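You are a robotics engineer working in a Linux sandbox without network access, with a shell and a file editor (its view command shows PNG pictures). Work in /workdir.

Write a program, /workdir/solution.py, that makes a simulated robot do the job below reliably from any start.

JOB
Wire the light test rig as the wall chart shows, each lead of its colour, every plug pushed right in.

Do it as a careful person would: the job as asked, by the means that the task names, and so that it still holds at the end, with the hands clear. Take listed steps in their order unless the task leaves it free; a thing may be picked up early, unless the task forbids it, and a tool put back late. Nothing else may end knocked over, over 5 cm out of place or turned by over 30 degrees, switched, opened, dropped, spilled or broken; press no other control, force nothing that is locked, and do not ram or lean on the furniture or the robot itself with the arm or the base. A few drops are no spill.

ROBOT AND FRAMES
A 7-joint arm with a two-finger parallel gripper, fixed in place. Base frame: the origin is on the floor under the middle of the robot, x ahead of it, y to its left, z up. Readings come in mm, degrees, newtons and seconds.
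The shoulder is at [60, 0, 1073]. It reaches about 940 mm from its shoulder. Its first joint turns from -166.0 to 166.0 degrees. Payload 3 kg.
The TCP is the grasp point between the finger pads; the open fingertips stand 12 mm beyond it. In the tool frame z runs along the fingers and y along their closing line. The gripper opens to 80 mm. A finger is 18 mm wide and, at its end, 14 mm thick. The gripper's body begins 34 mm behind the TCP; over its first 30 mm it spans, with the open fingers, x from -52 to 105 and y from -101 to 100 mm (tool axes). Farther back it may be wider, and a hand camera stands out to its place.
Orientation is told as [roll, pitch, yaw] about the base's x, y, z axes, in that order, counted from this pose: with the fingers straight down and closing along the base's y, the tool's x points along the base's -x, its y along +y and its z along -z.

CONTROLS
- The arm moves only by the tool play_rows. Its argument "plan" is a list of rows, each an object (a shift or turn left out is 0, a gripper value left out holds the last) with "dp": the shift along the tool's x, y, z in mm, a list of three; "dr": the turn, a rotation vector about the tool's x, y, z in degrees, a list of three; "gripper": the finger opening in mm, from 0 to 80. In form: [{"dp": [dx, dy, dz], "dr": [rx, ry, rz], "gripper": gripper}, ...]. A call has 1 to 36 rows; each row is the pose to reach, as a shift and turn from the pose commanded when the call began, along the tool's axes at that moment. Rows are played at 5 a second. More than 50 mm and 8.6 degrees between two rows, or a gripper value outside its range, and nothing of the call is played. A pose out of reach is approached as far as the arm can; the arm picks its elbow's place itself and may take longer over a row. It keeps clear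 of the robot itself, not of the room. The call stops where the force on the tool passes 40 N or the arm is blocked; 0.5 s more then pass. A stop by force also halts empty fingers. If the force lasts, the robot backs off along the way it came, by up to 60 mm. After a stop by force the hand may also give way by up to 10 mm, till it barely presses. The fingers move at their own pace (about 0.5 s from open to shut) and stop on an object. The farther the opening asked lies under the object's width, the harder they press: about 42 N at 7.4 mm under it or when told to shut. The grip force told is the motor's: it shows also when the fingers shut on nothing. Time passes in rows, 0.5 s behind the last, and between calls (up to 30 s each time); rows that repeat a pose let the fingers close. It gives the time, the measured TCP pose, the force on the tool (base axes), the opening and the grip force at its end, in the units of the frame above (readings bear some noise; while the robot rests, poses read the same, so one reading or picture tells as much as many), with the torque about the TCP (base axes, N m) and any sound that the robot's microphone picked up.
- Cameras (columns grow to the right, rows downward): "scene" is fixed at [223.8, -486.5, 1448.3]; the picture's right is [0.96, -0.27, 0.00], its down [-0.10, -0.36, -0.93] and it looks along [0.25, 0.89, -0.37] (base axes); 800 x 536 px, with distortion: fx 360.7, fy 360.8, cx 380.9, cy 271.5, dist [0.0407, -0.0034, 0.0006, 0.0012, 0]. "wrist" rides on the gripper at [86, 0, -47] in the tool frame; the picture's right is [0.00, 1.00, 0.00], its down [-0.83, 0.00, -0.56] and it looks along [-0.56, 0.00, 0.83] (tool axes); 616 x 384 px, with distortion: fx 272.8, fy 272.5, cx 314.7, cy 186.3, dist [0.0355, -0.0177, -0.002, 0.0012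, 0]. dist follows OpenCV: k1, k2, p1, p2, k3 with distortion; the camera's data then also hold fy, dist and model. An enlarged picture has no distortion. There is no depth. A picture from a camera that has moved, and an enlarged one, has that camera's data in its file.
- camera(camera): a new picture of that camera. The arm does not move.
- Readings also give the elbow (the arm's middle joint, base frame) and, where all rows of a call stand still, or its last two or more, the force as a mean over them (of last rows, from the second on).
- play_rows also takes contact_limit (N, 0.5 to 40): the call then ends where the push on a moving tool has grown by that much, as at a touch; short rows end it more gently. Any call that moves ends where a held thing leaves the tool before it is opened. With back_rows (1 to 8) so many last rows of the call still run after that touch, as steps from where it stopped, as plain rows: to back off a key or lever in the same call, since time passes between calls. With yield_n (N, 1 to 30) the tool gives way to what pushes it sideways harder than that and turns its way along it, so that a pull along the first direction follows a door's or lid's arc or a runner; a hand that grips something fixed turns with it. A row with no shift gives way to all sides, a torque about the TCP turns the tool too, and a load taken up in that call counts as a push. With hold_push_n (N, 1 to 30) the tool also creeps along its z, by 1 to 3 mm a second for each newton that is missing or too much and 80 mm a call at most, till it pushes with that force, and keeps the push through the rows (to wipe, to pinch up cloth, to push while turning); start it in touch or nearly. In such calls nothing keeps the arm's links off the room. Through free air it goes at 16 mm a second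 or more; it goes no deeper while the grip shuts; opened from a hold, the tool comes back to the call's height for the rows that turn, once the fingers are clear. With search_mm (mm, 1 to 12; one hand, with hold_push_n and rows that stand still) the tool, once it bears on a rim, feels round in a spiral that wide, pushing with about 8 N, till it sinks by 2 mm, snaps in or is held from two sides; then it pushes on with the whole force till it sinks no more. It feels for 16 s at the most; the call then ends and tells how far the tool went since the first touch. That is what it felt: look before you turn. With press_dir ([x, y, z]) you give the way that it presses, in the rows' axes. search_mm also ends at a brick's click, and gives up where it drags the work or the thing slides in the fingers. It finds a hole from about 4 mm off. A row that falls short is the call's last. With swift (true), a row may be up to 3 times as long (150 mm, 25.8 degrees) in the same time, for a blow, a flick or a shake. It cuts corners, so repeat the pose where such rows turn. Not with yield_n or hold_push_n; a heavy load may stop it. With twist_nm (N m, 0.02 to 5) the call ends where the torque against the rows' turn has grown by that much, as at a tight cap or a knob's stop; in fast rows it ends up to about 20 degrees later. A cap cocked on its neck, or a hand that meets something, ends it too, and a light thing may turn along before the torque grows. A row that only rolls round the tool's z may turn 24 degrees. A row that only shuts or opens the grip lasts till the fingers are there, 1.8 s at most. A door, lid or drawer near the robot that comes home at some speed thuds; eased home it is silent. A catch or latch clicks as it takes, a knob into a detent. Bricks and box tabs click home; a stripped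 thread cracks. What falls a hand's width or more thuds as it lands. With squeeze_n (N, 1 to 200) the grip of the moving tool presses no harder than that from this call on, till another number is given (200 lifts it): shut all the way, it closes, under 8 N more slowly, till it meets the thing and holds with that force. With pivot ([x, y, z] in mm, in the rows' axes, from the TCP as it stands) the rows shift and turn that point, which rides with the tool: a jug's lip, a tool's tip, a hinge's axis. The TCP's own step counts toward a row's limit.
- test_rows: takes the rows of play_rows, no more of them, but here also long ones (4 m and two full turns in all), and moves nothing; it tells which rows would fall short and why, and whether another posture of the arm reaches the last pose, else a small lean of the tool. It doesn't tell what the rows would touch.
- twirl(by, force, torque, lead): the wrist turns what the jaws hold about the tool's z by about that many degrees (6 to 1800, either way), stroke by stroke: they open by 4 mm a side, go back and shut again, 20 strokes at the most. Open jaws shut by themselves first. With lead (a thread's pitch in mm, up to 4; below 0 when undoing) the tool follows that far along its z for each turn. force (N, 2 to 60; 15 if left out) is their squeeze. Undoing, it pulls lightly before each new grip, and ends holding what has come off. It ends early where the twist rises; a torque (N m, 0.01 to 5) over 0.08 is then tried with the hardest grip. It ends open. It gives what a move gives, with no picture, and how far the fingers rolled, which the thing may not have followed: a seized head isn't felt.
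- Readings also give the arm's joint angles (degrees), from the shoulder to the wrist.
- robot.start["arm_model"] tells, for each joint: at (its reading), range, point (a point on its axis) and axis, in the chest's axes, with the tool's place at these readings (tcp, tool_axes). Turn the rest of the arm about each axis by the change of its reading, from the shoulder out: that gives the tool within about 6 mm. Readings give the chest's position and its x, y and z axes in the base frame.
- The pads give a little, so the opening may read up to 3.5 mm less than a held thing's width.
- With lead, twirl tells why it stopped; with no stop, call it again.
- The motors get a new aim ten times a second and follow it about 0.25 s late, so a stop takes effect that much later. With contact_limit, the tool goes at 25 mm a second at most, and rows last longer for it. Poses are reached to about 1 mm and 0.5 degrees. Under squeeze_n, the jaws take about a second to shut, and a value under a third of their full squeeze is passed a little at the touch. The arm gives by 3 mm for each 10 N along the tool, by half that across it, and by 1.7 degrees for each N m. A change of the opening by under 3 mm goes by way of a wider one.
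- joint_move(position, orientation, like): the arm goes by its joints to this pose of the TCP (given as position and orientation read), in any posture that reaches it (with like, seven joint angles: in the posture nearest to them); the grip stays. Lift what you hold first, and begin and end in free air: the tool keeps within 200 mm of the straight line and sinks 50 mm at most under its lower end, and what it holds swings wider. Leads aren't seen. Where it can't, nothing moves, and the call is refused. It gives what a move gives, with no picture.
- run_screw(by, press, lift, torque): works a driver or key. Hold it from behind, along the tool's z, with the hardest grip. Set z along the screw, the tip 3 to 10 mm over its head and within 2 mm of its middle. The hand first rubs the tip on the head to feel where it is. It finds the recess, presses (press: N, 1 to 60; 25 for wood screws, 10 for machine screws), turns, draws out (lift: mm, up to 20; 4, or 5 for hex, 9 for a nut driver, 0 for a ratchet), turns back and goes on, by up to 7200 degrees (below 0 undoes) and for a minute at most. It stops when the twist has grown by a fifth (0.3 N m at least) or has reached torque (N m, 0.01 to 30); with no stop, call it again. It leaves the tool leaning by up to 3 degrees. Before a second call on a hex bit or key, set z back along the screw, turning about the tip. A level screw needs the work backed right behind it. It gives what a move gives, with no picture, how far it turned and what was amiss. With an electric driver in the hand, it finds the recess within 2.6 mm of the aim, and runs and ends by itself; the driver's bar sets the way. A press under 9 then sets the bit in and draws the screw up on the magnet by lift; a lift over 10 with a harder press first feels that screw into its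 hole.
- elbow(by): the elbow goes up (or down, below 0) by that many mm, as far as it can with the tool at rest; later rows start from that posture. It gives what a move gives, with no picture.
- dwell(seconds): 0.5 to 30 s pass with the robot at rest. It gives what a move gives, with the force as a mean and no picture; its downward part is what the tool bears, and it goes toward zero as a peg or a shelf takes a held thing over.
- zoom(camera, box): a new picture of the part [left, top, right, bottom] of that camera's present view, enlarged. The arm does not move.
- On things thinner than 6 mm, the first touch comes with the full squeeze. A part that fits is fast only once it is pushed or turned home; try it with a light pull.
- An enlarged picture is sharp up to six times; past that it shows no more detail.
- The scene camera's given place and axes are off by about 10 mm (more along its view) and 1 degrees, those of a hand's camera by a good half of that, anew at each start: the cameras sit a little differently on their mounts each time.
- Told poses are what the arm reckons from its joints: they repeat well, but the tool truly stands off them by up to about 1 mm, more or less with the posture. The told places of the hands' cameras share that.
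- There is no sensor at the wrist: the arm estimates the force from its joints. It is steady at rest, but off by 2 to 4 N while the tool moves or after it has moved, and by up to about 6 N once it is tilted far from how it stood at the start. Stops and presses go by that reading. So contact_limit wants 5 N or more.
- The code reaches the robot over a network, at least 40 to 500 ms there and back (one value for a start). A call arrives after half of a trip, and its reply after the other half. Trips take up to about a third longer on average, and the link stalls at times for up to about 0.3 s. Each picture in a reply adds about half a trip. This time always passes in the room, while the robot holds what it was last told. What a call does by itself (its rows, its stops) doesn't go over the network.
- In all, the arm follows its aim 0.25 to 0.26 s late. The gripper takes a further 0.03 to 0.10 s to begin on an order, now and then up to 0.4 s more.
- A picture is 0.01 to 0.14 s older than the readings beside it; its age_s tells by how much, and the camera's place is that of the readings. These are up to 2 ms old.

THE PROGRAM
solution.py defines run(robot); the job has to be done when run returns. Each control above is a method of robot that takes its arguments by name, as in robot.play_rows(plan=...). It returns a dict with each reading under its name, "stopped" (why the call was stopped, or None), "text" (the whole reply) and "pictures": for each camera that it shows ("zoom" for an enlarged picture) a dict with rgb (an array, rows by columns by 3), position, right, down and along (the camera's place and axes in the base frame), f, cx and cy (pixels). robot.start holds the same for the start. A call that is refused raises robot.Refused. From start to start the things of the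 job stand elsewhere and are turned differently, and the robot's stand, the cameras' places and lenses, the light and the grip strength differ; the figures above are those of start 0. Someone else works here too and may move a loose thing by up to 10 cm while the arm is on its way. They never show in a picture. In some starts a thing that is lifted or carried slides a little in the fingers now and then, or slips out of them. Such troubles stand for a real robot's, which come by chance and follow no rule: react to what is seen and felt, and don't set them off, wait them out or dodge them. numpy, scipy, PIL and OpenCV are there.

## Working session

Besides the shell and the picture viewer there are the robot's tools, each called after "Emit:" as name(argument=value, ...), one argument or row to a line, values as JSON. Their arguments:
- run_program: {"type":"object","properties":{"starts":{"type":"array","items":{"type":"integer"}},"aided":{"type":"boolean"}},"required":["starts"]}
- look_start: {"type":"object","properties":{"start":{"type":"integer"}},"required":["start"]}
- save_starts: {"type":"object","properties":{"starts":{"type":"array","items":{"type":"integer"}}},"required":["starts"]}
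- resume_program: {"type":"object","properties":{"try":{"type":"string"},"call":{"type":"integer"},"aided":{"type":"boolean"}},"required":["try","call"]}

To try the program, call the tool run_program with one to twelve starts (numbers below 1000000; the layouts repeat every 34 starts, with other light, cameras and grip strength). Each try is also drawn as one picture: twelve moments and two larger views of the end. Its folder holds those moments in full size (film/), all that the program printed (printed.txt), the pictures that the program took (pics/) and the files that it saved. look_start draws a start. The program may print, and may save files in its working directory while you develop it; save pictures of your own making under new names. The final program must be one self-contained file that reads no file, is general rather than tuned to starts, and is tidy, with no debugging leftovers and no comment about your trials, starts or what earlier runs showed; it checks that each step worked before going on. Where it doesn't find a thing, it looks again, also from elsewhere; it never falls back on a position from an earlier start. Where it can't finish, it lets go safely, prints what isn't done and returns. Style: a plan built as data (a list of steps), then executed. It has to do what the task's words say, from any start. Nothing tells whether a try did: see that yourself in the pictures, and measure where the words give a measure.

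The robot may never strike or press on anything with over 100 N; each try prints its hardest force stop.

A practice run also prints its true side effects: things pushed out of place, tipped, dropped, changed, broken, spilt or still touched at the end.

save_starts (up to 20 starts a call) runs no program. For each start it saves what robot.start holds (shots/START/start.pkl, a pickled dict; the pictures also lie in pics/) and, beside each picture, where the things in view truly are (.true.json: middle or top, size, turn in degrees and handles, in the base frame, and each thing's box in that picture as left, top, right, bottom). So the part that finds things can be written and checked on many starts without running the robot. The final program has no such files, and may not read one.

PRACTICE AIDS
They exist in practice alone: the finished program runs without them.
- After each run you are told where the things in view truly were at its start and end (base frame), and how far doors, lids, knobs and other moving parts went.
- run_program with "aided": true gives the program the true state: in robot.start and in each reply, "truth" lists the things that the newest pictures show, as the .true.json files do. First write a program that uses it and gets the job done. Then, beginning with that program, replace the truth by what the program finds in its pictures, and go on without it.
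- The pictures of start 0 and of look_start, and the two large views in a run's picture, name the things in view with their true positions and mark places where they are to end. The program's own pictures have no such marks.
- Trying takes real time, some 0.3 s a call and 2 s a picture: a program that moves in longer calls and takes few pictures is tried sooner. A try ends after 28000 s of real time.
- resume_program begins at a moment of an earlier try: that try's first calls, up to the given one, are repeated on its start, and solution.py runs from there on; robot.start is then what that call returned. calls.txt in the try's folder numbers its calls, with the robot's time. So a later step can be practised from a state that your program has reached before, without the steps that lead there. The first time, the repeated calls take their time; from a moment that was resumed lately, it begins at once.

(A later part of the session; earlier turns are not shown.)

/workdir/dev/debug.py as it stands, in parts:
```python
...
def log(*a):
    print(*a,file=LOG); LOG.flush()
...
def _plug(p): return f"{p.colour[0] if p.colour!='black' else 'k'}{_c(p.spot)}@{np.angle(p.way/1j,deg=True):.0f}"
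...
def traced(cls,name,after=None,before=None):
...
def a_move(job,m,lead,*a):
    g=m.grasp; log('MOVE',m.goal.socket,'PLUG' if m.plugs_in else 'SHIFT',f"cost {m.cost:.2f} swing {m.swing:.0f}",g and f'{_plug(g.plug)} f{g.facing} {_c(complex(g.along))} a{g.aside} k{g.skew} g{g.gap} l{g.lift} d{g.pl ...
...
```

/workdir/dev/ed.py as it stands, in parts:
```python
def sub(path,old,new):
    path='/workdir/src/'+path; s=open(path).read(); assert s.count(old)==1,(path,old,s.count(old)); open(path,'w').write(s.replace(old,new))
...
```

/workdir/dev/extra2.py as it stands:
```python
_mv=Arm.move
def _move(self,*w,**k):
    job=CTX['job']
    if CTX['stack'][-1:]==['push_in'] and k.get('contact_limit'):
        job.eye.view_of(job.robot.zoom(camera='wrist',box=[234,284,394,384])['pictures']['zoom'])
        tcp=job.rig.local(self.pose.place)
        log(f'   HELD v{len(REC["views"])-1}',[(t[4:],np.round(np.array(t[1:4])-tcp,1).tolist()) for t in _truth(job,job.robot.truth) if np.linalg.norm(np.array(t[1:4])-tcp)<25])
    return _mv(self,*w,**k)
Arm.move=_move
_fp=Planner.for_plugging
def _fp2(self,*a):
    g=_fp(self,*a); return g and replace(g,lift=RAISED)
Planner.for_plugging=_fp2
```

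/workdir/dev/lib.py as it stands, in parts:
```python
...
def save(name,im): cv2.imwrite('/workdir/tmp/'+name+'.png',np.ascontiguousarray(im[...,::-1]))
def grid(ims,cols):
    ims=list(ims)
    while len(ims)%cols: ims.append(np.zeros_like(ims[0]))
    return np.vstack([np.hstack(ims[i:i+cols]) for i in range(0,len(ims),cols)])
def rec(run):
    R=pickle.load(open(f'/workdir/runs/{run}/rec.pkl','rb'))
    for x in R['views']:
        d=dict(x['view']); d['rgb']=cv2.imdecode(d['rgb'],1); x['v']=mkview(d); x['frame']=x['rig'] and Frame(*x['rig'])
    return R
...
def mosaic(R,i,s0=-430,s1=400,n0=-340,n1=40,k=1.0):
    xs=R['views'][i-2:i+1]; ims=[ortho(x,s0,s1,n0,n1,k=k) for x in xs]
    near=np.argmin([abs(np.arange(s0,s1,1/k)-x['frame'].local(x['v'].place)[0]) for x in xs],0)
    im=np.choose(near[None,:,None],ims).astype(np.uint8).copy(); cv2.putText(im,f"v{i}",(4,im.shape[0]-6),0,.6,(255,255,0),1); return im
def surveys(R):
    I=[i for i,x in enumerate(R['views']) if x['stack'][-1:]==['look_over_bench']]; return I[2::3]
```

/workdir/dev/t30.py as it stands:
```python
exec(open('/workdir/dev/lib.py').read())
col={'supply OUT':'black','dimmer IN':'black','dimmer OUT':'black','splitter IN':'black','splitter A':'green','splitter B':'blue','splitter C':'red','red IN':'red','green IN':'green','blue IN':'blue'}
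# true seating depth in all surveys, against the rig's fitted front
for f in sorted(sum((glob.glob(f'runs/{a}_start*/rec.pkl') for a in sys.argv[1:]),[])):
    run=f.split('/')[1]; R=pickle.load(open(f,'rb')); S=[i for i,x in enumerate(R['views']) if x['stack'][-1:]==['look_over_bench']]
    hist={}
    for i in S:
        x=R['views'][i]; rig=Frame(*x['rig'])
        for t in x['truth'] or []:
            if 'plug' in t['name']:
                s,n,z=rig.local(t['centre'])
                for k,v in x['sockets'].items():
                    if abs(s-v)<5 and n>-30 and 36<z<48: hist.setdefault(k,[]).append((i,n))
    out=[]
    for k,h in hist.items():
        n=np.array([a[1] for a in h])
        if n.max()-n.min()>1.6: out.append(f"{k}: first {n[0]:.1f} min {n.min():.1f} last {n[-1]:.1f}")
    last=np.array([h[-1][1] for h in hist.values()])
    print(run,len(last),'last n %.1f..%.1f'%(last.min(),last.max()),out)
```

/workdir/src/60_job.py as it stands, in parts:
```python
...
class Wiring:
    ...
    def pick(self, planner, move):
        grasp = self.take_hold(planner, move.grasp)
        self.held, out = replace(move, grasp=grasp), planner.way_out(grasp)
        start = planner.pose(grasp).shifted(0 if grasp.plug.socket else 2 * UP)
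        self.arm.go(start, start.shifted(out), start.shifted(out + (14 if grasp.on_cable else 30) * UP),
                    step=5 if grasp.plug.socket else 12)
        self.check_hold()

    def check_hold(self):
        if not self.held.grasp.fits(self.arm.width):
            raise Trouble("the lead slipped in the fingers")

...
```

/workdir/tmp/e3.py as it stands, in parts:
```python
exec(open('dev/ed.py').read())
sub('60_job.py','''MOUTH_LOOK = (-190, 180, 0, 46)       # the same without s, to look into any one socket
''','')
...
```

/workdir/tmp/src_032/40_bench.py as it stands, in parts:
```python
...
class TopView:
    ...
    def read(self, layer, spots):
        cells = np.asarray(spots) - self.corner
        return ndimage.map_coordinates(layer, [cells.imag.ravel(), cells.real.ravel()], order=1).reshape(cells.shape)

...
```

```bash
cd /workdir && grep -E "SURVEY|MOVE|BLOCKER|TROUBLE|heard|DIP" runs/035_start264/log.txt | grep -v TEXT | cut -c1-230; python3 dev/t30.py 035; python3 - <<'E'
exec(open('dev/lib.py').read())
R=rec('035_start264')
ims=[mosaic(R,i,s0=-200,s1=340,n0=-300,n1=50,k=0.85) for i in surveys(R)]
save('a',grid(ims,4))
E
```

```text
SURVEY v2 r(4,-35)@-174:1.16 b(308,-250)@-105:1.38 | IN supUT:1.1,2 dimIN:1.1,2 dimUT:1.1,2 splIN:1.1,2 spl C:1.0,2 redIN:1.1,1 spl A:0.7,2 greIN:1.0,2 spl B:1.0,-2 | TW 35 53 
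MOVE splitter B PLUG cost 0.00 swing 0 b(-44,-16)@0 f1 (-6,0) a0.0 k0.0 g4.0 l0.7 d0.0
SURVEY v5 r(4,-34)@-174:0.80 b(308,-250)@-105:1.38 | IN supUT:1.1,1 dimIN:1.1,2 dimUT:1.1,2 splIN:1.1,2 spl C:1.0,2 redIN:1.1,2 spl A:0.6,0 greIN:1.0,2 spl B:1.0,-2 | TW 35 53 
MOVE splitter B SHIFT cost 0.00 swing 0 b(-44,-17)@0 f1 (-6,0) a0.0 k0.0 g4.0 l0.7 d0.0
   #25 t788 pick play17  at -44.4,-62.7,79.7 w12.7 f[ 1. -1. -3.] q[ 62  38 -10 109  13  17  -3]  {'heard': 'pop'}
SURVEY v8 b(-5,-134)@81:1.31 r(4,-34)@-174:0.79 b(308,-257)@-130:1.37 | IN supUT:1.1,1 dimIN:1.1,1 dimUT:1.1,1 splIN:1.1,2 spl C:1.0,2 redIN:1.1,2 spl A:0.6,0 greIN:1.1,2 | TW 35 53 
BLOCKER r(0,-11)@0 splitter C
MOVE splitter C SHIFT cost 0.00 swing 0 r(0,-13)@0 f1 (-6,0) a0.0 k0.0 g4.0 l0.7 d0.0
   #42 t826 pick play17  at -0.6,-59.0,79.4 w12.9 f[ 1. -1. -3.] q[ 63  39 -15 108  23  19 -14]  {'heard': 'pop'}
SURVEY v11 r(-94,-161)@63:1.25 b(-5,-134)@81:1.32 b(308,-256)@-130:1.38 | IN supUT:1.1,2 dimIN:1.1,2 dimUT:1.1,2 splIN:1.1,2 redIN:1.1,2 spl A:1.1,2 greIN:1.1,2 | TW 35 53 
MOVE splitter B PLUG cost 0.00 swing 130 b(308,-256)@-130 f1 (-6,0) a0 k0 g6 l0.7 d0.0
   DIP -2 true [(90, 7.0)] base 135
  v13 MOVE splitter B PLUG cost 0.00 swing 129 b(308,-257)@-129 f1 (-6,0) a0 k0 g6 l0.7 d0
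   #68 t886 insert/push_in play10 {'hold_push_n': 20, 'search_mm': 5} at -43.7,-18.9,49.7 w12.9 f[  2. -11.  -1.] q[ 42  48   8  96 -17  23  17] stopped in row 10: it sank and bears again, or is held from two sides; the commanded 
SURVEY v16 r(-94,-162)@63:1.24 b(-15,-125)@124:1.31 | IN supUT:1.1,2 dimIN:1.1,2 dimUT:1.1,2 splIN:1.1,1 redIN:1.1,1 spl A:1.1,2 greIN:1.0,1 spl B:1.0,2 | TW 35 53 
MOVE blue IN SHIFT cost 2.08 swing 236 b(-15,-125)@124 f-1 (0,0) a0 k15 g4.5 l0.7 d0.0
  v17 MOVE blue IN SHIFT cost 2.08 swing 236 b(-14,-125)@124 f-1 (0,0) a0 k15 g4.5 l0.7 d0.0
SURVEY v20 r(-94,-161)@64:1.25 b(28,-144)@-62:1.36 | IN supUT:1.1,2 dimIN:1.1,2 dimUT:1.1,2 splIN:1.1,2 redIN:1.0,1 spl A:1.1,2 greIN:1.1,2 spl B:1.0,2 | TW 35 53 
MOVE blue IN PLUG cost 1.30 swing 62 b(28,-144)@-62 f1 (-6,0) a0 k0 g6 l4.7 d0.0
   DIP -4 true [(90, 7.0)] base 134
  v22 MOVE blue IN PLUG cost 1.24 swing 62 b(29,-145)@-62 f1 (-6,0) a0 k0 g6 l4.7 d0
   #110 t988 insert/push_in play10 {'hold_push_n': 20, 'search_mm': 5} at 282.3,-21.9,47.6 w12.7 f[  2. -10.  -1.] q[  5  58  24  82 -23  31 -10] stopped in row 10: it sank and bears again, or is held from two sides; the commanded
SURVEY v25 r(-92,-162)@62:1.28 | IN supUT:1.1,2 dimIN:1.1,2 dimUT:1.1,2 splIN:1.1,2 redIN:1.0,1 spl A:1.1,2 greIN:1.1,2 spl B:1.0,2 bluIN:1.0,0 | TW 35 53 
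MOVE splitter C SHIFT cost 5.53 swing -62 r(-92,-162)@62 f-1 (14,0) a0 k30 g4.5 l4.7 d0.0
  v26 MOVE splitter C SHIFT cost 3.96 swing -63 r(-92,-163)@63 f-1 (14,0) a0 k30 g4.5 l0.7 d0.0
TROUBLE in pick the fingers closed to 0.0 mm, not on what they were to grip
SURVEY v29 r(-67,-112)@90:1.15 | IN supUT:1.1,2 dimIN:1.1,2 dimUT:1.1,2 splIN:1.1,2 redIN:1.0,2 spl A:1.1,2 greIN:1.1,2 spl B:1.0,2 bluIN:1.0,0 | TW 35 53 
MOVE splitter C PLUG cost 8.69 swing -90 r(-67,-112)@90 f1 (-6,0) a-8 k-20 g6 l4.7 d0.0
  v30 MOVE splitter C SHIFT cost 7.75 swing -90 r(-66,-112)@90 f1 (-39,-1) a0.0 k-50 g4.0 l0.7 d0.0
SURVEY v33 r(-2,-130)@117:1.31 | IN supUT:1.1,2 dimIN:1.1,2 dimUT:1.1,2 splIN:1.1,2 redIN:1.1,1 spl A:1.1,2 greIN:1.1,2 spl B:1.0,2 bluIN:1.0,0 | TW 35 53 
MOVE splitter C PLUG cost 1.85 swing -117 r(-2,-130)@117 f1 (-6,0) a0 k-10 g6 l4.7 d0.0
   DIP -4 true [(90, 7.0)] base 136
  v35 MOVE splitter C PLUG cost 1.69 swing -117 r(-1,-131)@117 f1 (-6,0) a0 k-10 g6 l4.7 d0
   #166 t1105 insert/push_in play10 {'hold_push_n': 20, 'search_mm': 5} at 0.3,-20.1,52.6 w12.4 f[  2. -11.  -4.] q[ 56  47 -10  96  16  23  -8] stopped in row 10: it sank and bears again, or is held from two sides; the commanded 
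SURVEY v38 | IN supUT:1.1,2 dimIN:1.1,2 dimUT:1.1,2 splIN:1.1,2 spl C:1.0,0 redIN:1.1,2 spl A:0.9,2 greIN:1.1,2 spl B:1.0,2 bluIN:1.0,0 | TW 35 53 
035_start264 10 last n -15.1..-14.1 ['splitter B: first -16.3 min -16.3 last -14.2']
```

View /workdir/tmp/a.png

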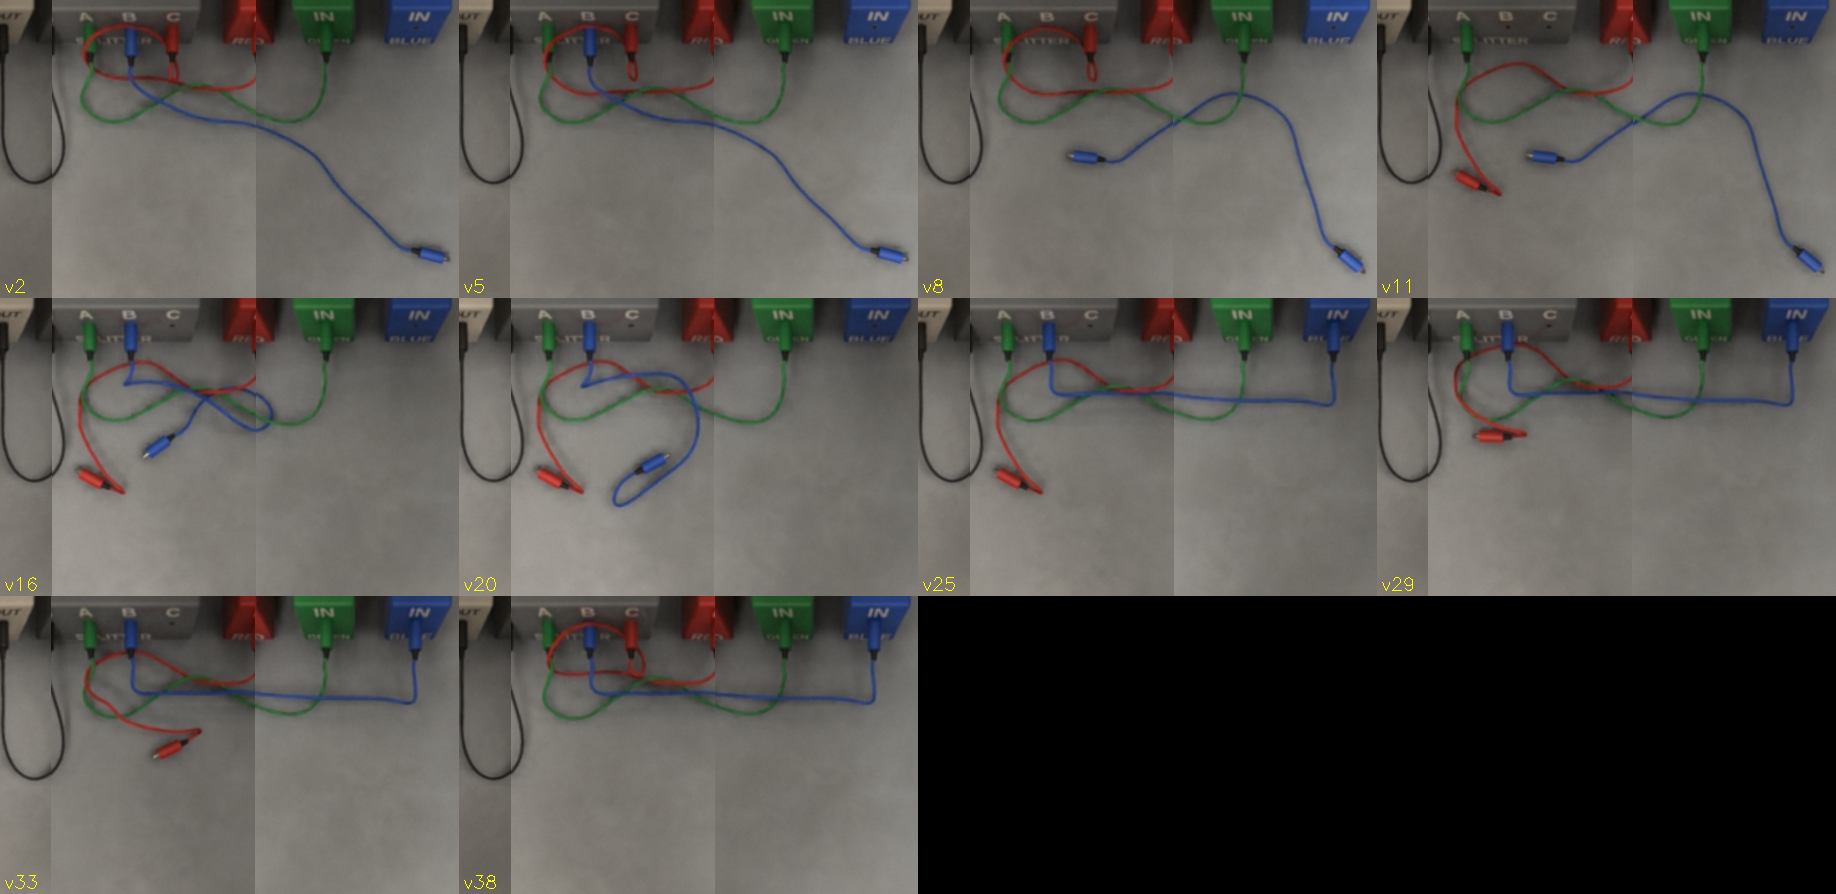

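```bash
cd /workdir && cat > tmp/e4.py <<'E'
exec(open('dev/ed.py').read())
sub('60_job.py','''                    step=5 if grasp.plug.socket else 12)
        self.check_hold()
''','''                    step=5 if grasp.plug.socket else 12)
        self.check_hold()
        self.filled.discard(grasp.plug.socket)
''')
E
python3 tmp/e4.py && (cat dev/extra1.py | sed -n '1,0p'; cat <<'E'
traced(Wiring,'blocker',lambda job,r,*a: r and log('BLOCKER',_plug(r),r.socket))
traced(Wiring,'mending_move',lambda job,m,*a: m and a_move(job,m,None))
E
) > dev/extra2.py && sed -i '1{/^_mv/d}' dev/extra2.py && cat dev/extra2.py && dev/build.sh dev/extra2.py && cat dev/t29.py
```

```text
traced(Wiring,'blocker',lambda job,r,*a: r and log('BLOCKER',_plug(r),r.socket))
traced(Wiring,'mending_move',lambda job,m,*a: m and a_move(job,m,None))
1480 solution.py
import re,glob,sys
# unusual insertions, dips and sounds
for f in sorted(sum((glob.glob(f'/workdir/runs/{a}_start*/log.txt') for a in sys.argv[1:]),[])):
    out=[]
    for l in open(f):
        m=re.search(r'DIP (-?\d+) true \[\((\d+)',l)
        if m and (int(m[1])>4 or abs(90-int(m[2]))>4): out.append(f"d{m[1]}/{90-int(m[2])}")
        m=re.search(r'HELD v\d+ \[\(\((-?\d+), (\d+)\), \[(.*?)\]',l)
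        if m and abs(90-int(m[2]))>4: out.append(f"t{90-int(m[2])}")
        if 'hold_push_n' in l and 'TEXT' not in l and 'snap' not in l: out.append('no'+re.search(r'#\d+',l)[0])
        m=re.search(r"(#\d+) t\d+ (\S+) .*'heard': '([^']*)'",l)
        if m and (m[3]!='snap' or 'hold_push' not in l): out.append(f"{m[3]}{m[1]}({m[2]})")
        if l.startswith('TROUBLE') and 'in wire' not in l: out.append('!'+l[11:].strip()[:40])
    print(f.split('/')[3],' '.join(out)[:420])
```

Emit:
run_program(
  starts=[213,247,298,332,219,220,221,222,223,224,225,227],
  aided=true,
)

```text
start 213: the program ran to its end; ended at 662 s after 276 calls; force stops 0; side effects: none; picture: runs/036_start213/film.png
truly, at the start (base frame, mm): black test lead middle [196.0, 545.0, 744.0]; black barrel plug middle [97.0, 548.0, 747.0], turned 101.0 degrees; black barrel plug middle [108.0, 499.0, 747.0], turned 106.0 degrees; black test lead middle [266.0, 510.0, 744.0]; black barrel plug middle [196.0, 446.0, 747.0], turned 150.0 degrees; black barrel plug middle [234.0, 412.0, 747.0], turned 151.0 degrees; green test lead middle [485.0, 384.0, 743.0]; green barrel plug middle [375.0, 340.0, 747.0], turned 136.0 degrees; green barrel plug middle [412.0, 304.0, 747.0], turned 136.0 degrees; blue test lead middle [498.0, 279.0, 743.0]; blue barrel plug middle [396.0, 207.0, 747.0], turned 161.0 degrees; blue barrel plug middle [444.0, 190.0, 747.0], turned 161.0 degrees; red test lead middle [366.0, 401.0, 743.0]; red barrel plug middle [292.0, 328.0, 747.0], turned 116.0 degrees; red barrel plug middle [315.0, 282.0, 747.0], turned 116.0 degrees; blue t-shirt middle [685.0, 25.0, 788.0], its own corners (two of the hem, then the upper outer ends) [[613.0,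 86.0, 748.0], [706.0, 31.0, 746.0], [537.0, -10.0, 756.0], [679.0, 116.0, 745.0]], the middle of its top edge [741.0, -76.0, 748.0], 12% lying open
truly, at the end (base frame, mm): black test lead middle [211.0, 626.0, 767.0]; black barrel plug middle [269.0, 673.0, 782.0], turned -45.0 degrees; black test lead middle [287.0, 576.0, 762.0]; black barrel plug middle [357.0, 584.0, 782.0], turned -44.0 degrees; black barrel plug middle [305.0, 636.0, 783.0], turned -44.0 degrees; green test lead middle [440.0, 416.0, 766.0]; green barrel plug middle [582.0, 359.0, 782.0], turned -45.0 degrees; green barrel plug middle [388.0, 554.0, 782.0], turned -45.0 degrees; blue test lead middle [474.0, 353.0, 758.0]; blue barrel plug middle [649.0, 292.0, 782.0], turned -45.0 degrees; blue barrel plug middle [419.0, 523.0, 782.0], turned -45.0 degrees; red test lead middle [484.0, 402.0, 756.0]; red barrel plug middle [515.0, 427.0, 782.0], turned -45.0 degrees; red barrel plug middle [450.0, 491.0, 783.0], turned 135.0 degrees; blue t-shirt middle [685.0, 25.0, 788.0], its own corners (two of the hem, then the upper outer ends) [[613.0, 86.0, 748.0], [706.0, 31.0, 746.0], [537.0, -10.0, 756.0], [679.0, 116.0, 745.0]], the middle of its top edge [741.0, -76.0, 748.0], 12% lying open; grey laundry basket middle [675.0, 4.0, 785.0], turned -135.0 degrees
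The rig is wired as the chart shows.

start 247: the program ran to its end; ended at 624 s after 273 calls; force stops 0; side effects: none; picture: runs/036_start247/film.png
truly, at the start (base frame, mm): black test lead middle [196.0, 545.0, 744.0]; black barrel plug middle [97.0, 548.0, 747.0], turned 101.0 degrees; black barrel plug middle [108.0, 499.0, 747.0], turned 106.0 degrees; black test lead middle [266.0, 510.0, 744.0]; black barrel plug middle [196.0, 446.0, 747.0], turned 150.0 degrees; black barrel plug middle [234.0, 412.0, 747.0], turned 151.0 degrees; green test lead middle [485.0, 384.0, 743.0]; green barrel plug middle [375.0, 340.0, 747.0], turned 136.0 degrees; green barrel plug middle [412.0, 304.0, 747.0], turned 136.0 degrees; blue test lead middle [498.0, 279.0, 743.0]; blue barrel plug middle [396.0, 207.0, 747.0], turned 161.0 degrees; blue barrel plug middle [444.0, 190.0, 747.0], turned 161.0 degrees; red test lead middle [366.0, 401.0, 743.0]; red barrel plug middle [292.0, 328.0, 747.0], turned 116.0 degrees; red barrel plug middle [315.0, 282.0, 747.0], turned 116.0 degrees; blue t-shirt middle [685.0, 25.0, 788.0], its own corners (two of the hem, then the upper outer ends) [[613.0, 86.0, 748.0], [706.0, 31.0, 746.0], [537.0, -10.0, 756.0], [679.0, 116.0, 745.0]], the middle of its top edge [741.0, -76.0, 748.0], 12% lying open
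truly, at the end (base frame, mm): black test lead middle [209.0, 625.0, 767.0]; black barrel plug middle [269.0, 672.0, 782.0], turned -44.0 degrees; black barrel plug middle [210.0, 732.0, 782.0], turned -45.0 degrees; black test lead middle [287.0, 576.0, 762.0]; black barrel plug middle [357.0, 584.0, 782.0], turned -44.0 degrees; black barrel plug middle [305.0, 636.0, 783.0], turned -44.0 degrees; green test lead middle [455.0, 418.0, 755.0]; green barrel plug middle [582.0, 359.0, 782.0], turned -45.0 degrees; green barrel plug middle [387.0, 553.0, 783.0], turned -44.0 degrees; blue test lead middle [474.0, 354.0, 759.0]; blue barrel plug middle [649.0, 292.0, 783.0], turned -45.0 degrees; blue barrel plug middle [419.0, 523.0, 782.0], turned -45.0 degrees; red test lead middle [431.0, 415.0, 757.0]; red barrel plug middle [515.0, 427.0, 782.0], turned -45.0 degrees; red barrel plug middle [450.0, 491.0, 781.0], turned -45.0 degrees; blue t-shirt middle [685.0, 25.0, 788.0], its own corners (two of the hem, then the upper outer ends) [[613.0, 86.0, 748.0], [706.0, 31.0, 746.0], [537.0, -10.0, 756.0], [679.0, 116.0, 745.0]], the middle of its top edge [741.0, -76.0, 748.0], 12% lying open
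truly, parts that move: door lever turns from 0 (shut) to 40 (open) degrees: -0 at the start, -0 to -0 on the way, -0 at the end
The rig is wired as the chart shows.

start 298: the program ran to its end; ended at 782 s after 360 calls; force stops 0; side effects: none; picture: runs/036_start298/film.png
truly, at the start (base frame, mm): black test lead middle [188.0, 641.0, 743.0]; black barrel plug middle [102.0, 590.0, 747.0], turned 136.0 degrees; black barrel plug middle [139.0, 554.0, 747.0], turned 136.0 degrees; black test lead middle [415.0, 608.0, 743.0]; black barrel plug middle [315.0, 619.0, 747.0], turned 99.0 degrees; black barrel plug middle [325.0, 568.0, 747.0], turned 99.0 degrees; green test lead middle [613.0, 429.0, 743.0]; green barrel plug middle [550.0, 365.0, 747.0], turned 171.0 degrees; green barrel plug middle [601.0, 357.0, 747.0], turned 171.0 degrees; blue test lead middle [656.0, 243.0, 743.0]; blue barrel plug middle [588.0, 143.0, 747.0], turned 158.0 degrees; blue barrel plug middle [636.0, 124.0, 747.0], turned 158.0 degrees; red test lead middle [476.0, 537.0, 743.0]; red barrel plug middle [373.0, 485.0, 747.0], turned 169.0 degrees; red barrel plug middle [424.0, 475.0, 747.0], turned 169.0 degrees; blue t-shirt middle [791.0, 61.0, 788.0], its own corners (two of the hem, then the upper outer ends) [[719.0, 121.0, 748.0], [812.0, 67.0, 746.0], [643.0, 26.0, 756.0], [785.0, 152.0, 745.0]], the middle of its top edge [847.0, -41.0, 748.0], 12% lying open
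truly, at the end (base frame, mm): black test lead middle [281.0, 671.0, 762.0]; black barrel plug middle [375.0, 708.0, 782.0], turned -45.0 degrees; black barrel plug middle [316.0, 767.0, 782.0], turned -45.0 degrees; black test lead middle [376.0, 576.0, 762.0]; black barrel plug middle [463.0, 620.0, 782.0], turned -45.0 degrees; black barrel plug middle [412.0, 671.0, 782.0], turned -45.0 degrees; green test lead middle [539.0, 457.0, 761.0]; green barrel plug middle [688.0, 395.0, 782.0], turned -45.0 degrees; green barrel plug middle [494.0, 589.0, 782.0], turned -44.0 degrees; blue test lead middle [590.0, 387.0, 759.0]; blue barrel plug middle [525.0, 558.0, 782.0], turned -45.0 degrees; blue barrel plug middle [755.0, 327.0, 782.0], turned -45.0 degrees; red test lead middle [521.0, 516.0, 770.0]; red barrel plug middle [556.0, 527.0, 782.0], turned -45.0 degrees; red barrel plug middle [621.0, 462.0, 782.0], turned -45.0 degrees; blue t-shirt middle [791.0, 61.0, 788.0], its own corners (two of the hem, then the upper outer ends) [[719.0, 121.0, 748.0], [812.0, 67.0, 746.0], [643.0, 26.0, 756.0], [785.0, 152.0, 745.0]], the middle of its top edge [847.0, -41.0, 748.0], 12% lying open
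truly, parts that move: door lever turns from 0 (shut) to 40 (open) degrees: -0 at the start, -0 to -0 on the way, -0 at the end
The rig is wired as the chart shows.

start 332: the program ran to its end; ended at 803 s after 361 calls; force stops 0; side effects: none; picture: runs/036_start332/film.png
truly, at the start (base frame, mm): black test lead middle [188.0, 641.0, 743.0]; black barrel plug middle [102.0, 590.0, 747.0], turned 136.0 degrees; black barrel plug middle [139.0, 554.0, 747.0], turned 136.0 degrees; black test lead middle [415.0, 608.0, 743.0]; black barrel plug middle [315.0, 619.0, 747.0], turned 99.0 degrees; black barrel plug middle [325.0, 568.0, 747.0], turned 99.0 degrees; green test lead middle [613.0, 429.0, 743.0]; green barrel plug middle [550.0, 365.0, 747.0], turned 171.0 degrees; green barrel plug middle [601.0, 357.0, 747.0], turned 171.0 degrees; blue test lead middle [656.0, 243.0, 743.0]; blue barrel plug middle [588.0, 143.0, 747.0], turned 158.0 degrees; blue barrel plug middle [636.0, 124.0, 747.0], turned 158.0 degrees; red test lead middle [476.0, 537.0, 743.0]; red barrel plug middle [373.0, 485.0, 747.0], turned 169.0 degrees; red barrel plug middle [424.0, 475.0, 747.0], turned 169.0 degrees
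truly, at the end (base frame, mm): black test lead middle [281.0, 670.0, 763.0]; black barrel plug middle [375.0, 708.0, 782.0], turned -45.0 degrees; black barrel plug middle [315.0, 767.0, 783.0], turned -44.0 degrees; black test lead middle [376.0, 576.0, 762.0]; black barrel plug middle [463.0, 620.0, 782.0], turned -45.0 degrees; black barrel plug middle [412.0, 671.0, 782.0], turned -45.0 degrees; green test lead middle [546.0, 444.0, 762.0]; green barrel plug middle [688.0, 395.0, 782.0], turned -45.0 degrees; green barrel plug middle [494.0, 589.0, 782.0], turned -44.0 degrees; blue test lead middle [590.0, 385.0, 760.0]; blue barrel plug middle [525.0, 558.0, 782.0], turned -45.0 degrees; blue barrel plug middle [755.0, 327.0, 782.0], turned -44.0 degrees; red test lead middle [518.0, 503.0, 769.0]; red barrel plug middle [556.0, 527.0, 782.0], turned -44.0 degrees; red barrel plug middle [621.0, 462.0, 782.0], turned -45.0 degrees
The rig is wired as the chart shows.

start 219: the program ran to its end; ended at 603 s after 286 calls; force stops 0; side effects: none; picture: runs/036_start219/film.png
truly, at the start (base frame, mm): black test lead middle [77.0, 709.0, 743.0]; black barrel plug middle [13.0, 633.0, 747.0], turned 155.0 degrees; black barrel plug middle [60.0, 611.0, 747.0], turned 155.0 degrees; black test lead middle [231.0, 582.0, 743.0]; black barrel plug middle [132.0, 568.0, 747.0], turned 113.0 degrees; black barrel plug middle [153.0, 521.0, 747.0], turned 113.0 degrees; green test lead middle [356.0, 456.0, 743.0]; green barrel plug middle [297.0, 351.0, 747.0], turned 163.0 degrees; green barrel plug middle [346.0, 336.0, 747.0], turned 163.0 degrees; blue test lead middle [505.0, 230.0, 743.0]; blue barrel plug middle [386.0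, 228.0, 747.0], turned 100.0 degrees; blue barrel plug middle [395.0, 177.0, 747.0], turned 100.0 degrees; red test lead middle [279.0, 626.0, 774.0]; red barrel plug middle [236.0, 527.0, 747.0], turned 160.0 degrees; red barrel plug middle [284.0, 509.0, 747.0], turned 160.0 degrees
truly, at the end (base frame, mm): black test lead middle [107.0, 704.0, 761.0]; black barrel plug middle [198.0, 743.0, 782.0], turned -45.0 degrees; black barrel plug middle [138.0, 803.0, 782.0], turned -46.0 degrees; black test lead middle [220.0, 603.0, 762.0]; black barrel plug middle [286.0, 656.0, 782.0], turned -45.0 degrees; black barrel plug middle [235.0, 706.0, 783.0], turned -27.0 degrees; green test lead middle [347.0, 458.0, 757.0]; green barrel plug middle [511.0, 430.0, 782.0], turned -45.0 degrees; green barrel plug middle [317.0, 624.0, 782.0], turned -45.0 degrees; blue test lead middle [410.0, 422.0, 761.0]; blue barrel plug middle [348.0, 593.0, 782.0], turned -45.0 degrees; blue barrel plug middle [579.0, 363.0, 782.0], turned -45.0 degrees; red test lead middle [327.0, 534.0, 767.0]; red barrel plug middle [379.0, 562.0, 782.0], turned -45.0 degrees; red barrel plug middle [444.0, 497.0, 782.0], turned -46.0 degrees
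truly, parts that move: door lever turns from 0 (shut) to 40 (open) degrees: -0 at the start, -0 to -0 on the way, -0 at the end
The rig is wired as the chart shows.

start 220: the program ran to its end; ended at 665 s after 306 calls; force stops 1, the hardest at 40 N; side effects: none; picture: runs/036_start220/film.png
truly, at the start (base frame, mm): black test lead middle [184.0, 601.0, 743.0]; black barrel plug middle [140.0, 512.0, 747.0], turned 169.0 degrees; black barrel plug middle [191.0, 502.0, 747.0], turned 169.0 degrees; black test lead middle [244.0, 481.0, 745.0]; black barrel plug middle [158.0, 431.0, 747.0], turned 134.0 degrees; black barrel plug middle [193.0, 396.0, 747.0], turned 136.0 degrees; green test lead middle [470.0, 195.0, 743.0]; green barrel plug middle [356.0, 153.0, 747.0], turned 123.0 degrees; green barrel plug middle [384.0, 110.0, 747.0], turned 123.0 degrees; blue test lead middle [585.0, 231.0, 743.0]; blue barrel plug middle [495.0, 175.0, 747.0], turned 171.0 degrees; blue barrel plug middle [546.0, 167.0, 747.0], turned 171.0 degrees; red test lead middle [297.0, 452.0, 743.0]; red barrel plug middle [222.0, 357.0, 747.0], turned 154.0 degrees; red barrel plug middle [269.0, 334.0, 747.0], turned 153.0 degrees
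truly, at the end (base frame, mm): black test lead middle [192.0, 555.0, 764.0]; black barrel plug middle [269.0, 602.0, 782.0], turned -45.0 degrees; black barrel plug middle [209.0, 661.0, 782.0], turned 133.0 degrees; black test lead middle [267.0, 472.0, 763.0]; black barrel plug middle [356.0, 514.0, 783.0], turned -46.0 degrees; black barrel plug middle [305.0, 565.0, 783.0], turned -44.0 degrees; green test lead middle [417.0, 314.0, 764.0]; green barrel plug middle [582.0, 289.0, 782.0], turned -45.0 degrees; green barrel plug middle [388.0, 483.0, 782.0], turned -43.0 degrees; blue test lead middle [486.0, 309.0, 776.0]; blue barrel plug middle [649.0, 221.0, 782.0], turned -45.0 degrees; blue barrel plug middle [419.0, 452.0, 783.0], turned -45.0 degrees; red test lead middle [415.0, 311.0, 759.0]; red barrel plug middle [450.0, 421.0, 782.0], turned -45.0 degrees; red barrel plug middle [515.0, 356.0, 782.0], turned -45.0 degrees
truly, parts that move: door lever turns from 0 (shut) to 40 (open) degrees: -0 at the start, -0 to -0 on the way, -0 at the end
The rig is wired as the chart shows.

start 221: the program ran to its end; ended at 645 s after 271 calls; force stops 0; side effects: none; picture: runs/036_start221/film.png
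truly, at the start (base frame, mm): black test lead middle [157.0, 640.0, 743.0]; black barrel plug middle [58.0, 634.0, 747.0], turned 109.0 degrees; black barrel plug middle [75.0, 585.0, 747.0], turned 109.0 degrees; black test lead middle [249.0, 624.0, 743.0]; black barrel plug middle [180.0, 553.0, 747.0], turned 151.0 degrees; black barrel plug middle [226.0, 528.0, 747.0], turned 152.0 degrees; green test lead middle [457.0, 361.0, 743.0]; green barrel plug middle [337.0, 358.0, 747.0], turned 103.0 degrees; green barrel plug middle [349.0, 308.0, 747.0], turned 104.0 degrees; blue test lead middle [489.0, 333.0, 743.0]; blue barrel plug middle [385.0, 266.0, 747.0], turned 131.0 degrees; blue barrel plug middle [425.0, 235.0, 747.0], turned 134.0 degrees; red test lead middle [360.0, 545.0, 743.0]; red barrel plug middle [252.0, 491.0, 747.0], turned 129.0 degrees; red barrel plug middle [285.0, 451.0, 747.0], turned 129.0 degrees
truly, at the end (base frame, mm): black test lead middle [175.0, 706.0, 763.0]; black barrel plug middle [269.0, 743.0, 783.0], turned -45.0 degrees; black barrel plug middle [209.0, 803.0, 782.0], turned -45.0 degrees; black test lead middle [271.0, 611.0, 763.0]; black barrel plug middle [356.0, 656.0, 783.0], turned -45.0 degrees; black barrel plug middle [305.0, 706.0, 783.0], turned -44.0 degrees; green test lead middle [428.0, 470.0, 773.0]; green barrel plug middle [582.0, 430.0, 782.0], turned -45.0 degrees; green barrel plug middle [388.0, 624.0, 783.0], turned 134.0 degrees; blue test lead middle [499.0, 430.0, 783.0]; blue barrel plug middle [649.0, 363.0, 782.0], turned -44.0 degrees; blue barrel plug middle [419.0, 593.0, 782.0], turned -45.0 degrees; red test lead middle [409.0, 497.0, 764.0]; red barrel plug middle [515.0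, 497.0, 782.0], turned -45.0 degrees; red barrel plug middle [450.0, 562.0, 782.0], turned -45.0 degrees
truly, parts that move: door lever turns from 0 (shut) to 40 (open) degrees: -0 at the start, -0 to -0 on the way, -0 at the end
The rig is wired as the chart shows.

start 222: the program ran to its end; ended at 544 s after 267 calls; force stops 0; side effects: none; picture: runs/036_start222/film.png
truly, at the start (base frame, mm): black test lead middle [217.0, 624.0, 743.0]; black barrel plug middle [146.0, 554.0, 747.0], turned 150.0 degrees; black barrel plug middle [191.0, 528.0, 747.0], turned 150.0 degrees; black test lead middle [403.0, 430.0, 743.0]; black barrel plug middle [303.0, 428.0, 747.0], turned 106.0 degrees; black barrel plug middle [318.0, 378.0, 747.0], turned 106.0 degrees; green test lead middle [544.0, 201.0, 744.0]; green barrel plug middle [428.0, 167.0, 747.0], turned 120.0 degrees; green barrel plug middle [453.0, 123.0, 747.0], turned 117.0 degrees; blue test lead middle [659.0, 187.0, 744.0]; blue barrel plug middle [596.0, 86.0, 747.0], turned 160.0 degrees; blue barrel plug middle [644.0, 66.0, 747.0], turned 162.0 degrees; red test lead middle [506.0, 356.0, 743.0]; red barrel plug middle [390.0, 328.0, 747.0], turned 117.0 degrees; red barrel plug middle [413.0, 283.0, 747.0], turned 117.0 degrees
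truly, at the end (base frame, mm): black test lead middle [245.0, 565.0, 763.0]; black barrel plug middle [340.0, 602.0, 782.0], turned -45.0 degrees; black barrel plug middle [280.0, 661.0, 783.0], turned -44.0 degrees; black test lead middle [341.0, 469.0, 761.0]; black barrel plug middle [427.0, 514.0, 782.0], turned -45.0 degrees; black barrel plug middle [376.0, 565.0, 781.0], turned -45.0 degrees; green test lead middle [538.0, 320.0, 772.0]; green barrel plug middle [653.0, 289.0, 783.0], turned -45.0 degrees; green barrel plug middle [458.0, 483.0, 782.0], turned 135.0 degrees; blue test lead middle [556.0, 299.0, 770.0]; blue barrel plug middle [720.0, 221.0, 782.0], turned 136.0 degrees; blue barrel plug middle [489.0, 451.0, 783.0], turned -44.0 degrees; red test lead middle [495.0, 293.0, 767.0]; red barrel plug middle [586.0, 356.0, 782.0], turned -45.0 degrees; red barrel plug middle [521.0, 421.0, 782.0], turned 135.0 degrees
The rig is wired as the chart shows.

start 223: the program ran to its end; ended at 685 s after 309 calls; force stops 0; side effects: none; picture: runs/036_start223/film.png
truly, at the start (base frame, mm): black test lead middle [267.0, 579.0, 743.0]; black barrel plug middle [207.0, 500.0, 747.0], turned 158.0 degrees; black barrel plug middle [255.0, 480.0, 747.0], turned 158.0 degrees; black test lead middle [310.0, 423.0, 743.0]; black barrel plug middle [216.0, 391.0, 747.0], turned 124.0 degrees; black barrel plug middle [245.0, 348.0, 747.0], turned 124.0 degrees; green test lead middle [479.0, 266.0, 743.0]; green barrel plug middle [399.0, 173.0, 747.0], turned 149.0 degrees; green barrel plug middle [447.0, 151.0, 747.0], turned 149.0 degrees; blue test lead middle [658.0, 231.0, 743.0]; blue barrel plug middle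 [559.0, 185.0, 747.0], turned 162.0 degrees; blue barrel plug middle [608.0, 170.0, 747.0], turned 162.0 degrees; red test lead middle [503.0, 333.0, 743.0]; red barrel plug middle [390.0, 313.0, 747.0], turned 113.0 degrees; red barrel plug middle [394.0, 276.0, 747.0], turned 109.0 degrees; blue t-shirt middle [756.0, -45.0, 788.0], its own corners (two of the hem, then the upper outer ends) [[684.0, 15.0, 748.0], [777.0, -39.0, 746.0], [608.0, -80.0, 756.0], [749.0, 46.0, 745.0]], the middle of its top edge [812.0, -147.0, 748.0], 12% lying open
truly, at the end (base frame, mm): black test lead middle [247.0, 564.0, 762.0]; black barrel plug middle [340.0, 602.0, 782.0], turned -45.0 degrees; black barrel plug middle [280.0, 661.0, 782.0], turned -45.0 degrees; black test lead middle [338.0, 472.0, 762.0]; black barrel plug middle [427.0, 514.0, 782.0], turned -45.0 degrees; black barrel plug middle [376.0, 565.0, 782.0], turned -45.0 degrees; green test lead middle [511.0, 343.0, 767.0]; green barrel plug middle [653.0, 289.0, 782.0], turned -45.0 degrees; green barrel plug middle [458.0, 483.0, 782.0], turned -45.0 degrees; blue test lead middle [592.0, 315.0, 779.0]; blue barrel plug middle [489.0, 452.0, 783.0], turned -43.0 degrees; blue barrel plug middle [720.0, 221.0, 782.0], turned -45.0 degrees; red test lead middle [476.0, 316.0, 765.0]; red barrel plug middle [585.0, 356.0, 782.0], turned -46.0 degrees; red barrel plug middle [521.0, 421.0, 782.0], turned 135.0 degrees; blue t-shirt middle [756.0, -45.0, 788.0], its own corners (two of the hem, then the upper outer ends) [[684.0, 15.0, 748.0], [777.0, -39.0, 746.0], [608.0, -80.0, 756.0], [749.0, 46.0, 745.0]], the middle of its top edge [812.0, -147.0, 748.0], 12% lying open
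truly, parts that move: door lever turns from 0 (shut) to 40 (open) degrees: -0 at the start, -0 to -0 on the way, -0 at the end
The rig is wired as the chart shows.

start 224: the program ran to its end; ended at 595 s after 292 calls; force stops 0; side effects: none; picture: runs/036_start224/film.png
truly, at the start (base frame, mm): black test lead middle [186.0, 636.0, 743.0]; black barrel plug middle [106.0, 610.0, 747.0], turned 111.0 degrees; black barrel plug middle [125.0, 562.0, 747.0], turned 111.0 degrees; black test lead middle [296.0, 502.0, 743.0]; black barrel plug middle [208.0, 456.0, 747.0], turned 133.0 degrees; black barrel plug middle [243.0, 418.0, 747.0], turned 133.0 degrees; green test lead middle [386.0, 315.0, 743.0]; green barrel plug middle [345.0, 201.0, 747.0], turned 173.0 degrees; green barrel plug middle [396.0, 194.0, 747.0], turned 173.0 degrees; blue test lead middle [550.0, 236.0, 743.0]; blue barrel plug middle [451.0, 172.0, 747.0], turned 137.0 degrees; blue barrel plug middle [489.0, 137.0, 747.0], turned 137.0 degrees; red test lead middle [283.0, 347.0, 745.0]; red barrel plug middle [164.0, 376.0, 747.0], turned 136.0 degrees; red barrel plug middle [201.0, 340.0, 747.0], turned 136.0 degrees; blue t-shirt middle [650.0, -10.0, 788.0], its own corners (two of the hem, then the upper outer ends) [[578.0, 51.0, 748.0], [671.0, -4.0, 746.0], [502.0, -45.0, 756.0], [643.0, 81.0, 745.0]], the middle of its top edge [706.0, -111.0, 748.0], 12% lying open
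truly, at the end (base frame, mm): black test lead middle [159.0, 594.0, 766.0]; black barrel plug middle [234.0, 637.0, 782.0], turned -45.0 degrees; black barrel plug middle [174.0, 697.0, 782.0], turned -45.0 degrees; black test lead middle [234.0, 505.0, 763.0]; black barrel plug middle [321.0, 549.0, 782.0], turned -43.0 degrees; black barrel plug middle [270.0, 600.0, 782.0], turned -45.0 degrees; green test lead middle [411.0, 375.0, 767.0]; green barrel plug middle [353.0, 518.0, 782.0], turned -42.0 degrees; green barrel plug middle [547.0, 324.0, 782.0], turned -45.0 degrees; blue test lead middle [441.0, 315.0, 757.0]; blue barrel plug middle [614.0, 257.0, 782.0], turned -45.0 degrees; blue barrel plug middle [383.0, 487.0, 782.0], turned -45.0 degrees; red test lead middle [386.0, 413.0, 762.0]; red barrel plug middle [480.0, 391.0, 782.0], turned -45.0 degrees; red barrel plug middle [415.0, 456.0, 782.0], turned -44.0 degrees; blue t-shirt middle [650.0, -10.0, 788.0], its own corners (two of the hem, then the upper outer ends) [[578.0, 51.0, 748.0], [671.0, -4.0, 746.0], [502.0, -45.0, 756.0], [643.0, 81.0, 745.0]], the middle of its top edge [706.0, -111.0, 748.0], 12% lying open
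truly, parts that move: door lever turns from 0 (shut) to 40 (open) degrees: -0 at the start, -0 to -0 on the way, -0 at the end
The rig is wired as the chart shows.

start 225: the program ran to its end; ended at 610 s after 270 calls; force stops 0; side effects: none; picture: runs/036_start225/film.png
truly, at the start (base frame, mm): black test lead middle [244.0, 681.0, 743.0]; black barrel plug middle [150.0, 648.0, 747.0], turned 125.0 degrees; black barrel plug middle [180.0, 605.0, 747.0], turned 125.0 degrees; black test lead middle [417.0, 627.0, 743.0]; black barrel plug middle [337.0, 588.0, 747.0], turned 134.0 degrees; black barrel plug middle [373.0, 551.0, 747.0], turned 134.0 degrees; green test lead middle [613.0, 353.0, 743.0]; green barrel plug middle [494.0, 351.0, 747.0], turned 100.0 degrees; green barrel plug middle [503.0, 302.0, 747.0], turned 110.0 degrees; blue test lead middle [662.0, 265.0, 743.0]; blue barrel plug middle [552.0, 218.0, 747.0], turned 124.0 degrees; blue barrel plug middle [580.0, 175.0, 747.0], turned 126.0 degrees; red test lead middle [465.0, 447.0, 743.0]; red barrel plug middle [344.0, 452.0, 747.0], turned 100.0 degrees; red barrel plug middle [353.0, 401.0, 747.0], turned 100.0 degrees; blue t-shirt middle [791.0, 61.0, 788.0], its own corners (two of the hem, then the upper outer ends) [[719.0, 121.0, 748.0], [812.0, 67.0, 746.0], [643.0, 26.0, 756.0], [785.0, 152.0, 745.0]], the middle of its top edge [847.0, -41.0, 748.0], 12% lying open
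truly, at the end (base frame, mm): black test lead middle [281.0, 671.0, 762.0]; black barrel plug middle [375.0, 708.0, 782.0], turned -46.0 degrees; black barrel plug middle [316.0, 767.0, 782.0], turned -45.0 degrees; black test lead middle [390.0, 578.0, 770.0]; black barrel plug middle [463.0, 620.0, 782.0], turned -45.0 degrees; black barrel plug middle [411.0, 671.0, 784.0], turned 130.0 degrees; green test lead middle [540.0, 436.0, 774.0]; green barrel plug middle [688.0, 395.0, 782.0], turned -45.0 degrees; green barrel plug middle [494.0, 589.0, 782.0], turned 135.0 degrees; blue test lead middle [604.0, 393.0, 783.0]; blue barrel plug middle [755.0, 327.0, 782.0], turned -44.0 degrees; blue barrel plug middle [525.0, 558.0, 783.0], turned -44.0 degrees; red test lead middle [519.0, 454.0, 769.0]; red barrel plug middle [621.0, 462.0, 782.0], turned -45.0 degrees; red barrel plug middle [556.0, 527.0, 782.0], turned -45.0 degrees; blue t-shirt middle [791.0, 61.0, 788.0], its own corners (two of the hem, then the upper outer ends) [[719.0, 121.0, 748.0], [812.0, 67.0, 746.0], [643.0, 26.0, 756.0], [785.0, 152.0, 745.0]], the middle of its top edge [847.0, -41.0, 748.0], 12% lying open
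truly, parts that move: door lever turns from 0 (shut) to 40 (open) degrees: -0 at the start, -0 to -0 on the way, -0 at the end
The rig is wired as the chart shows.

start 227: the program ran to its end; ended at 649 s after 291 calls; force stops 0; side effects: none; picture: runs/036_start227/film.png
truly, at the start (base frame, mm): black test lead middle [149.0, 648.0, 746.0]; black barrel plug middle [52.0, 648.0, 747.0], turned 111.0 degrees; black barrel plug middle [63.0, 589.0, 748.0], turned 108.0 degrees; black test lead middle [161.0, 656.0, 743.0]; black barrel plug middle [115.0, 567.0, 747.0], turned 168.0 degrees; black barrel plug middle [166.0, 558.0, 747.0], turned 166.0 degrees; green test lead middle [382.0, 422.0, 743.0]; green barrel plug middle [289.0, 345.0, 747.0], turned 139.0 degrees; green barrel plug middle [327.0, 313.0, 747.0], turned 149.0 degrees; blue test lead middle [469.0, 400.0, 743.0]; blue barrel plug middle [425.0, 287.0, 747.0], turned 170.0 degrees; blue barrel plug middle [476.0, 279.0, 747.0], turned 172.0 degrees; red test lead middle [279.0, 512.0, 743.0]; red barrel plug middle [179.0, 444.0, 747.0], turned 137.0 degrees; red barrel plug middle [217.0, 409.0, 747.0], turned 137.0 degrees
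truly, at the end (base frame, mm): black test lead middle [175.0, 706.0, 762.0]; black barrel plug middle [269.0, 743.0, 782.0], turned -45.0 degrees; black barrel plug middle [209.0, 803.0, 782.0], turned -45.0 degrees; black test lead middle [309.0, 603.0, 771.0]; black barrel plug middle [356.0, 655.0, 783.0], turned -44.0 degrees; black barrel plug middle [306.0, 707.0, 782.0], turned 135.0 degrees; green test lead middle [427.0, 470.0, 761.0]; green barrel plug middle [582.0, 430.0, 783.0], turned -45.0 degrees; green barrel plug middle [388.0, 624.0, 782.0], turned -44.0 degrees; blue test lead middle [483.0, 432.0, 757.0]; blue barrel plug middle [650.0, 362.0, 782.0], turned -43.0 degrees; blue barrel plug middle [419.0, 593.0, 782.0], turned -45.0 degrees; red test lead middle [461.0, 496.0, 758.0]; red barrel plug middle [515.0, 497.0, 782.0], turned -45.0 degrees; red barrel plug middle [450.0, 562.0, 782.0], turned 135.0 degrees
truly, parts that move: door lever turns from 0 (shut) to 40 (open) degrees: -0 at the start, -0 to -0 on the way, -0 at the end
The rig is wired as the chart shows.
```

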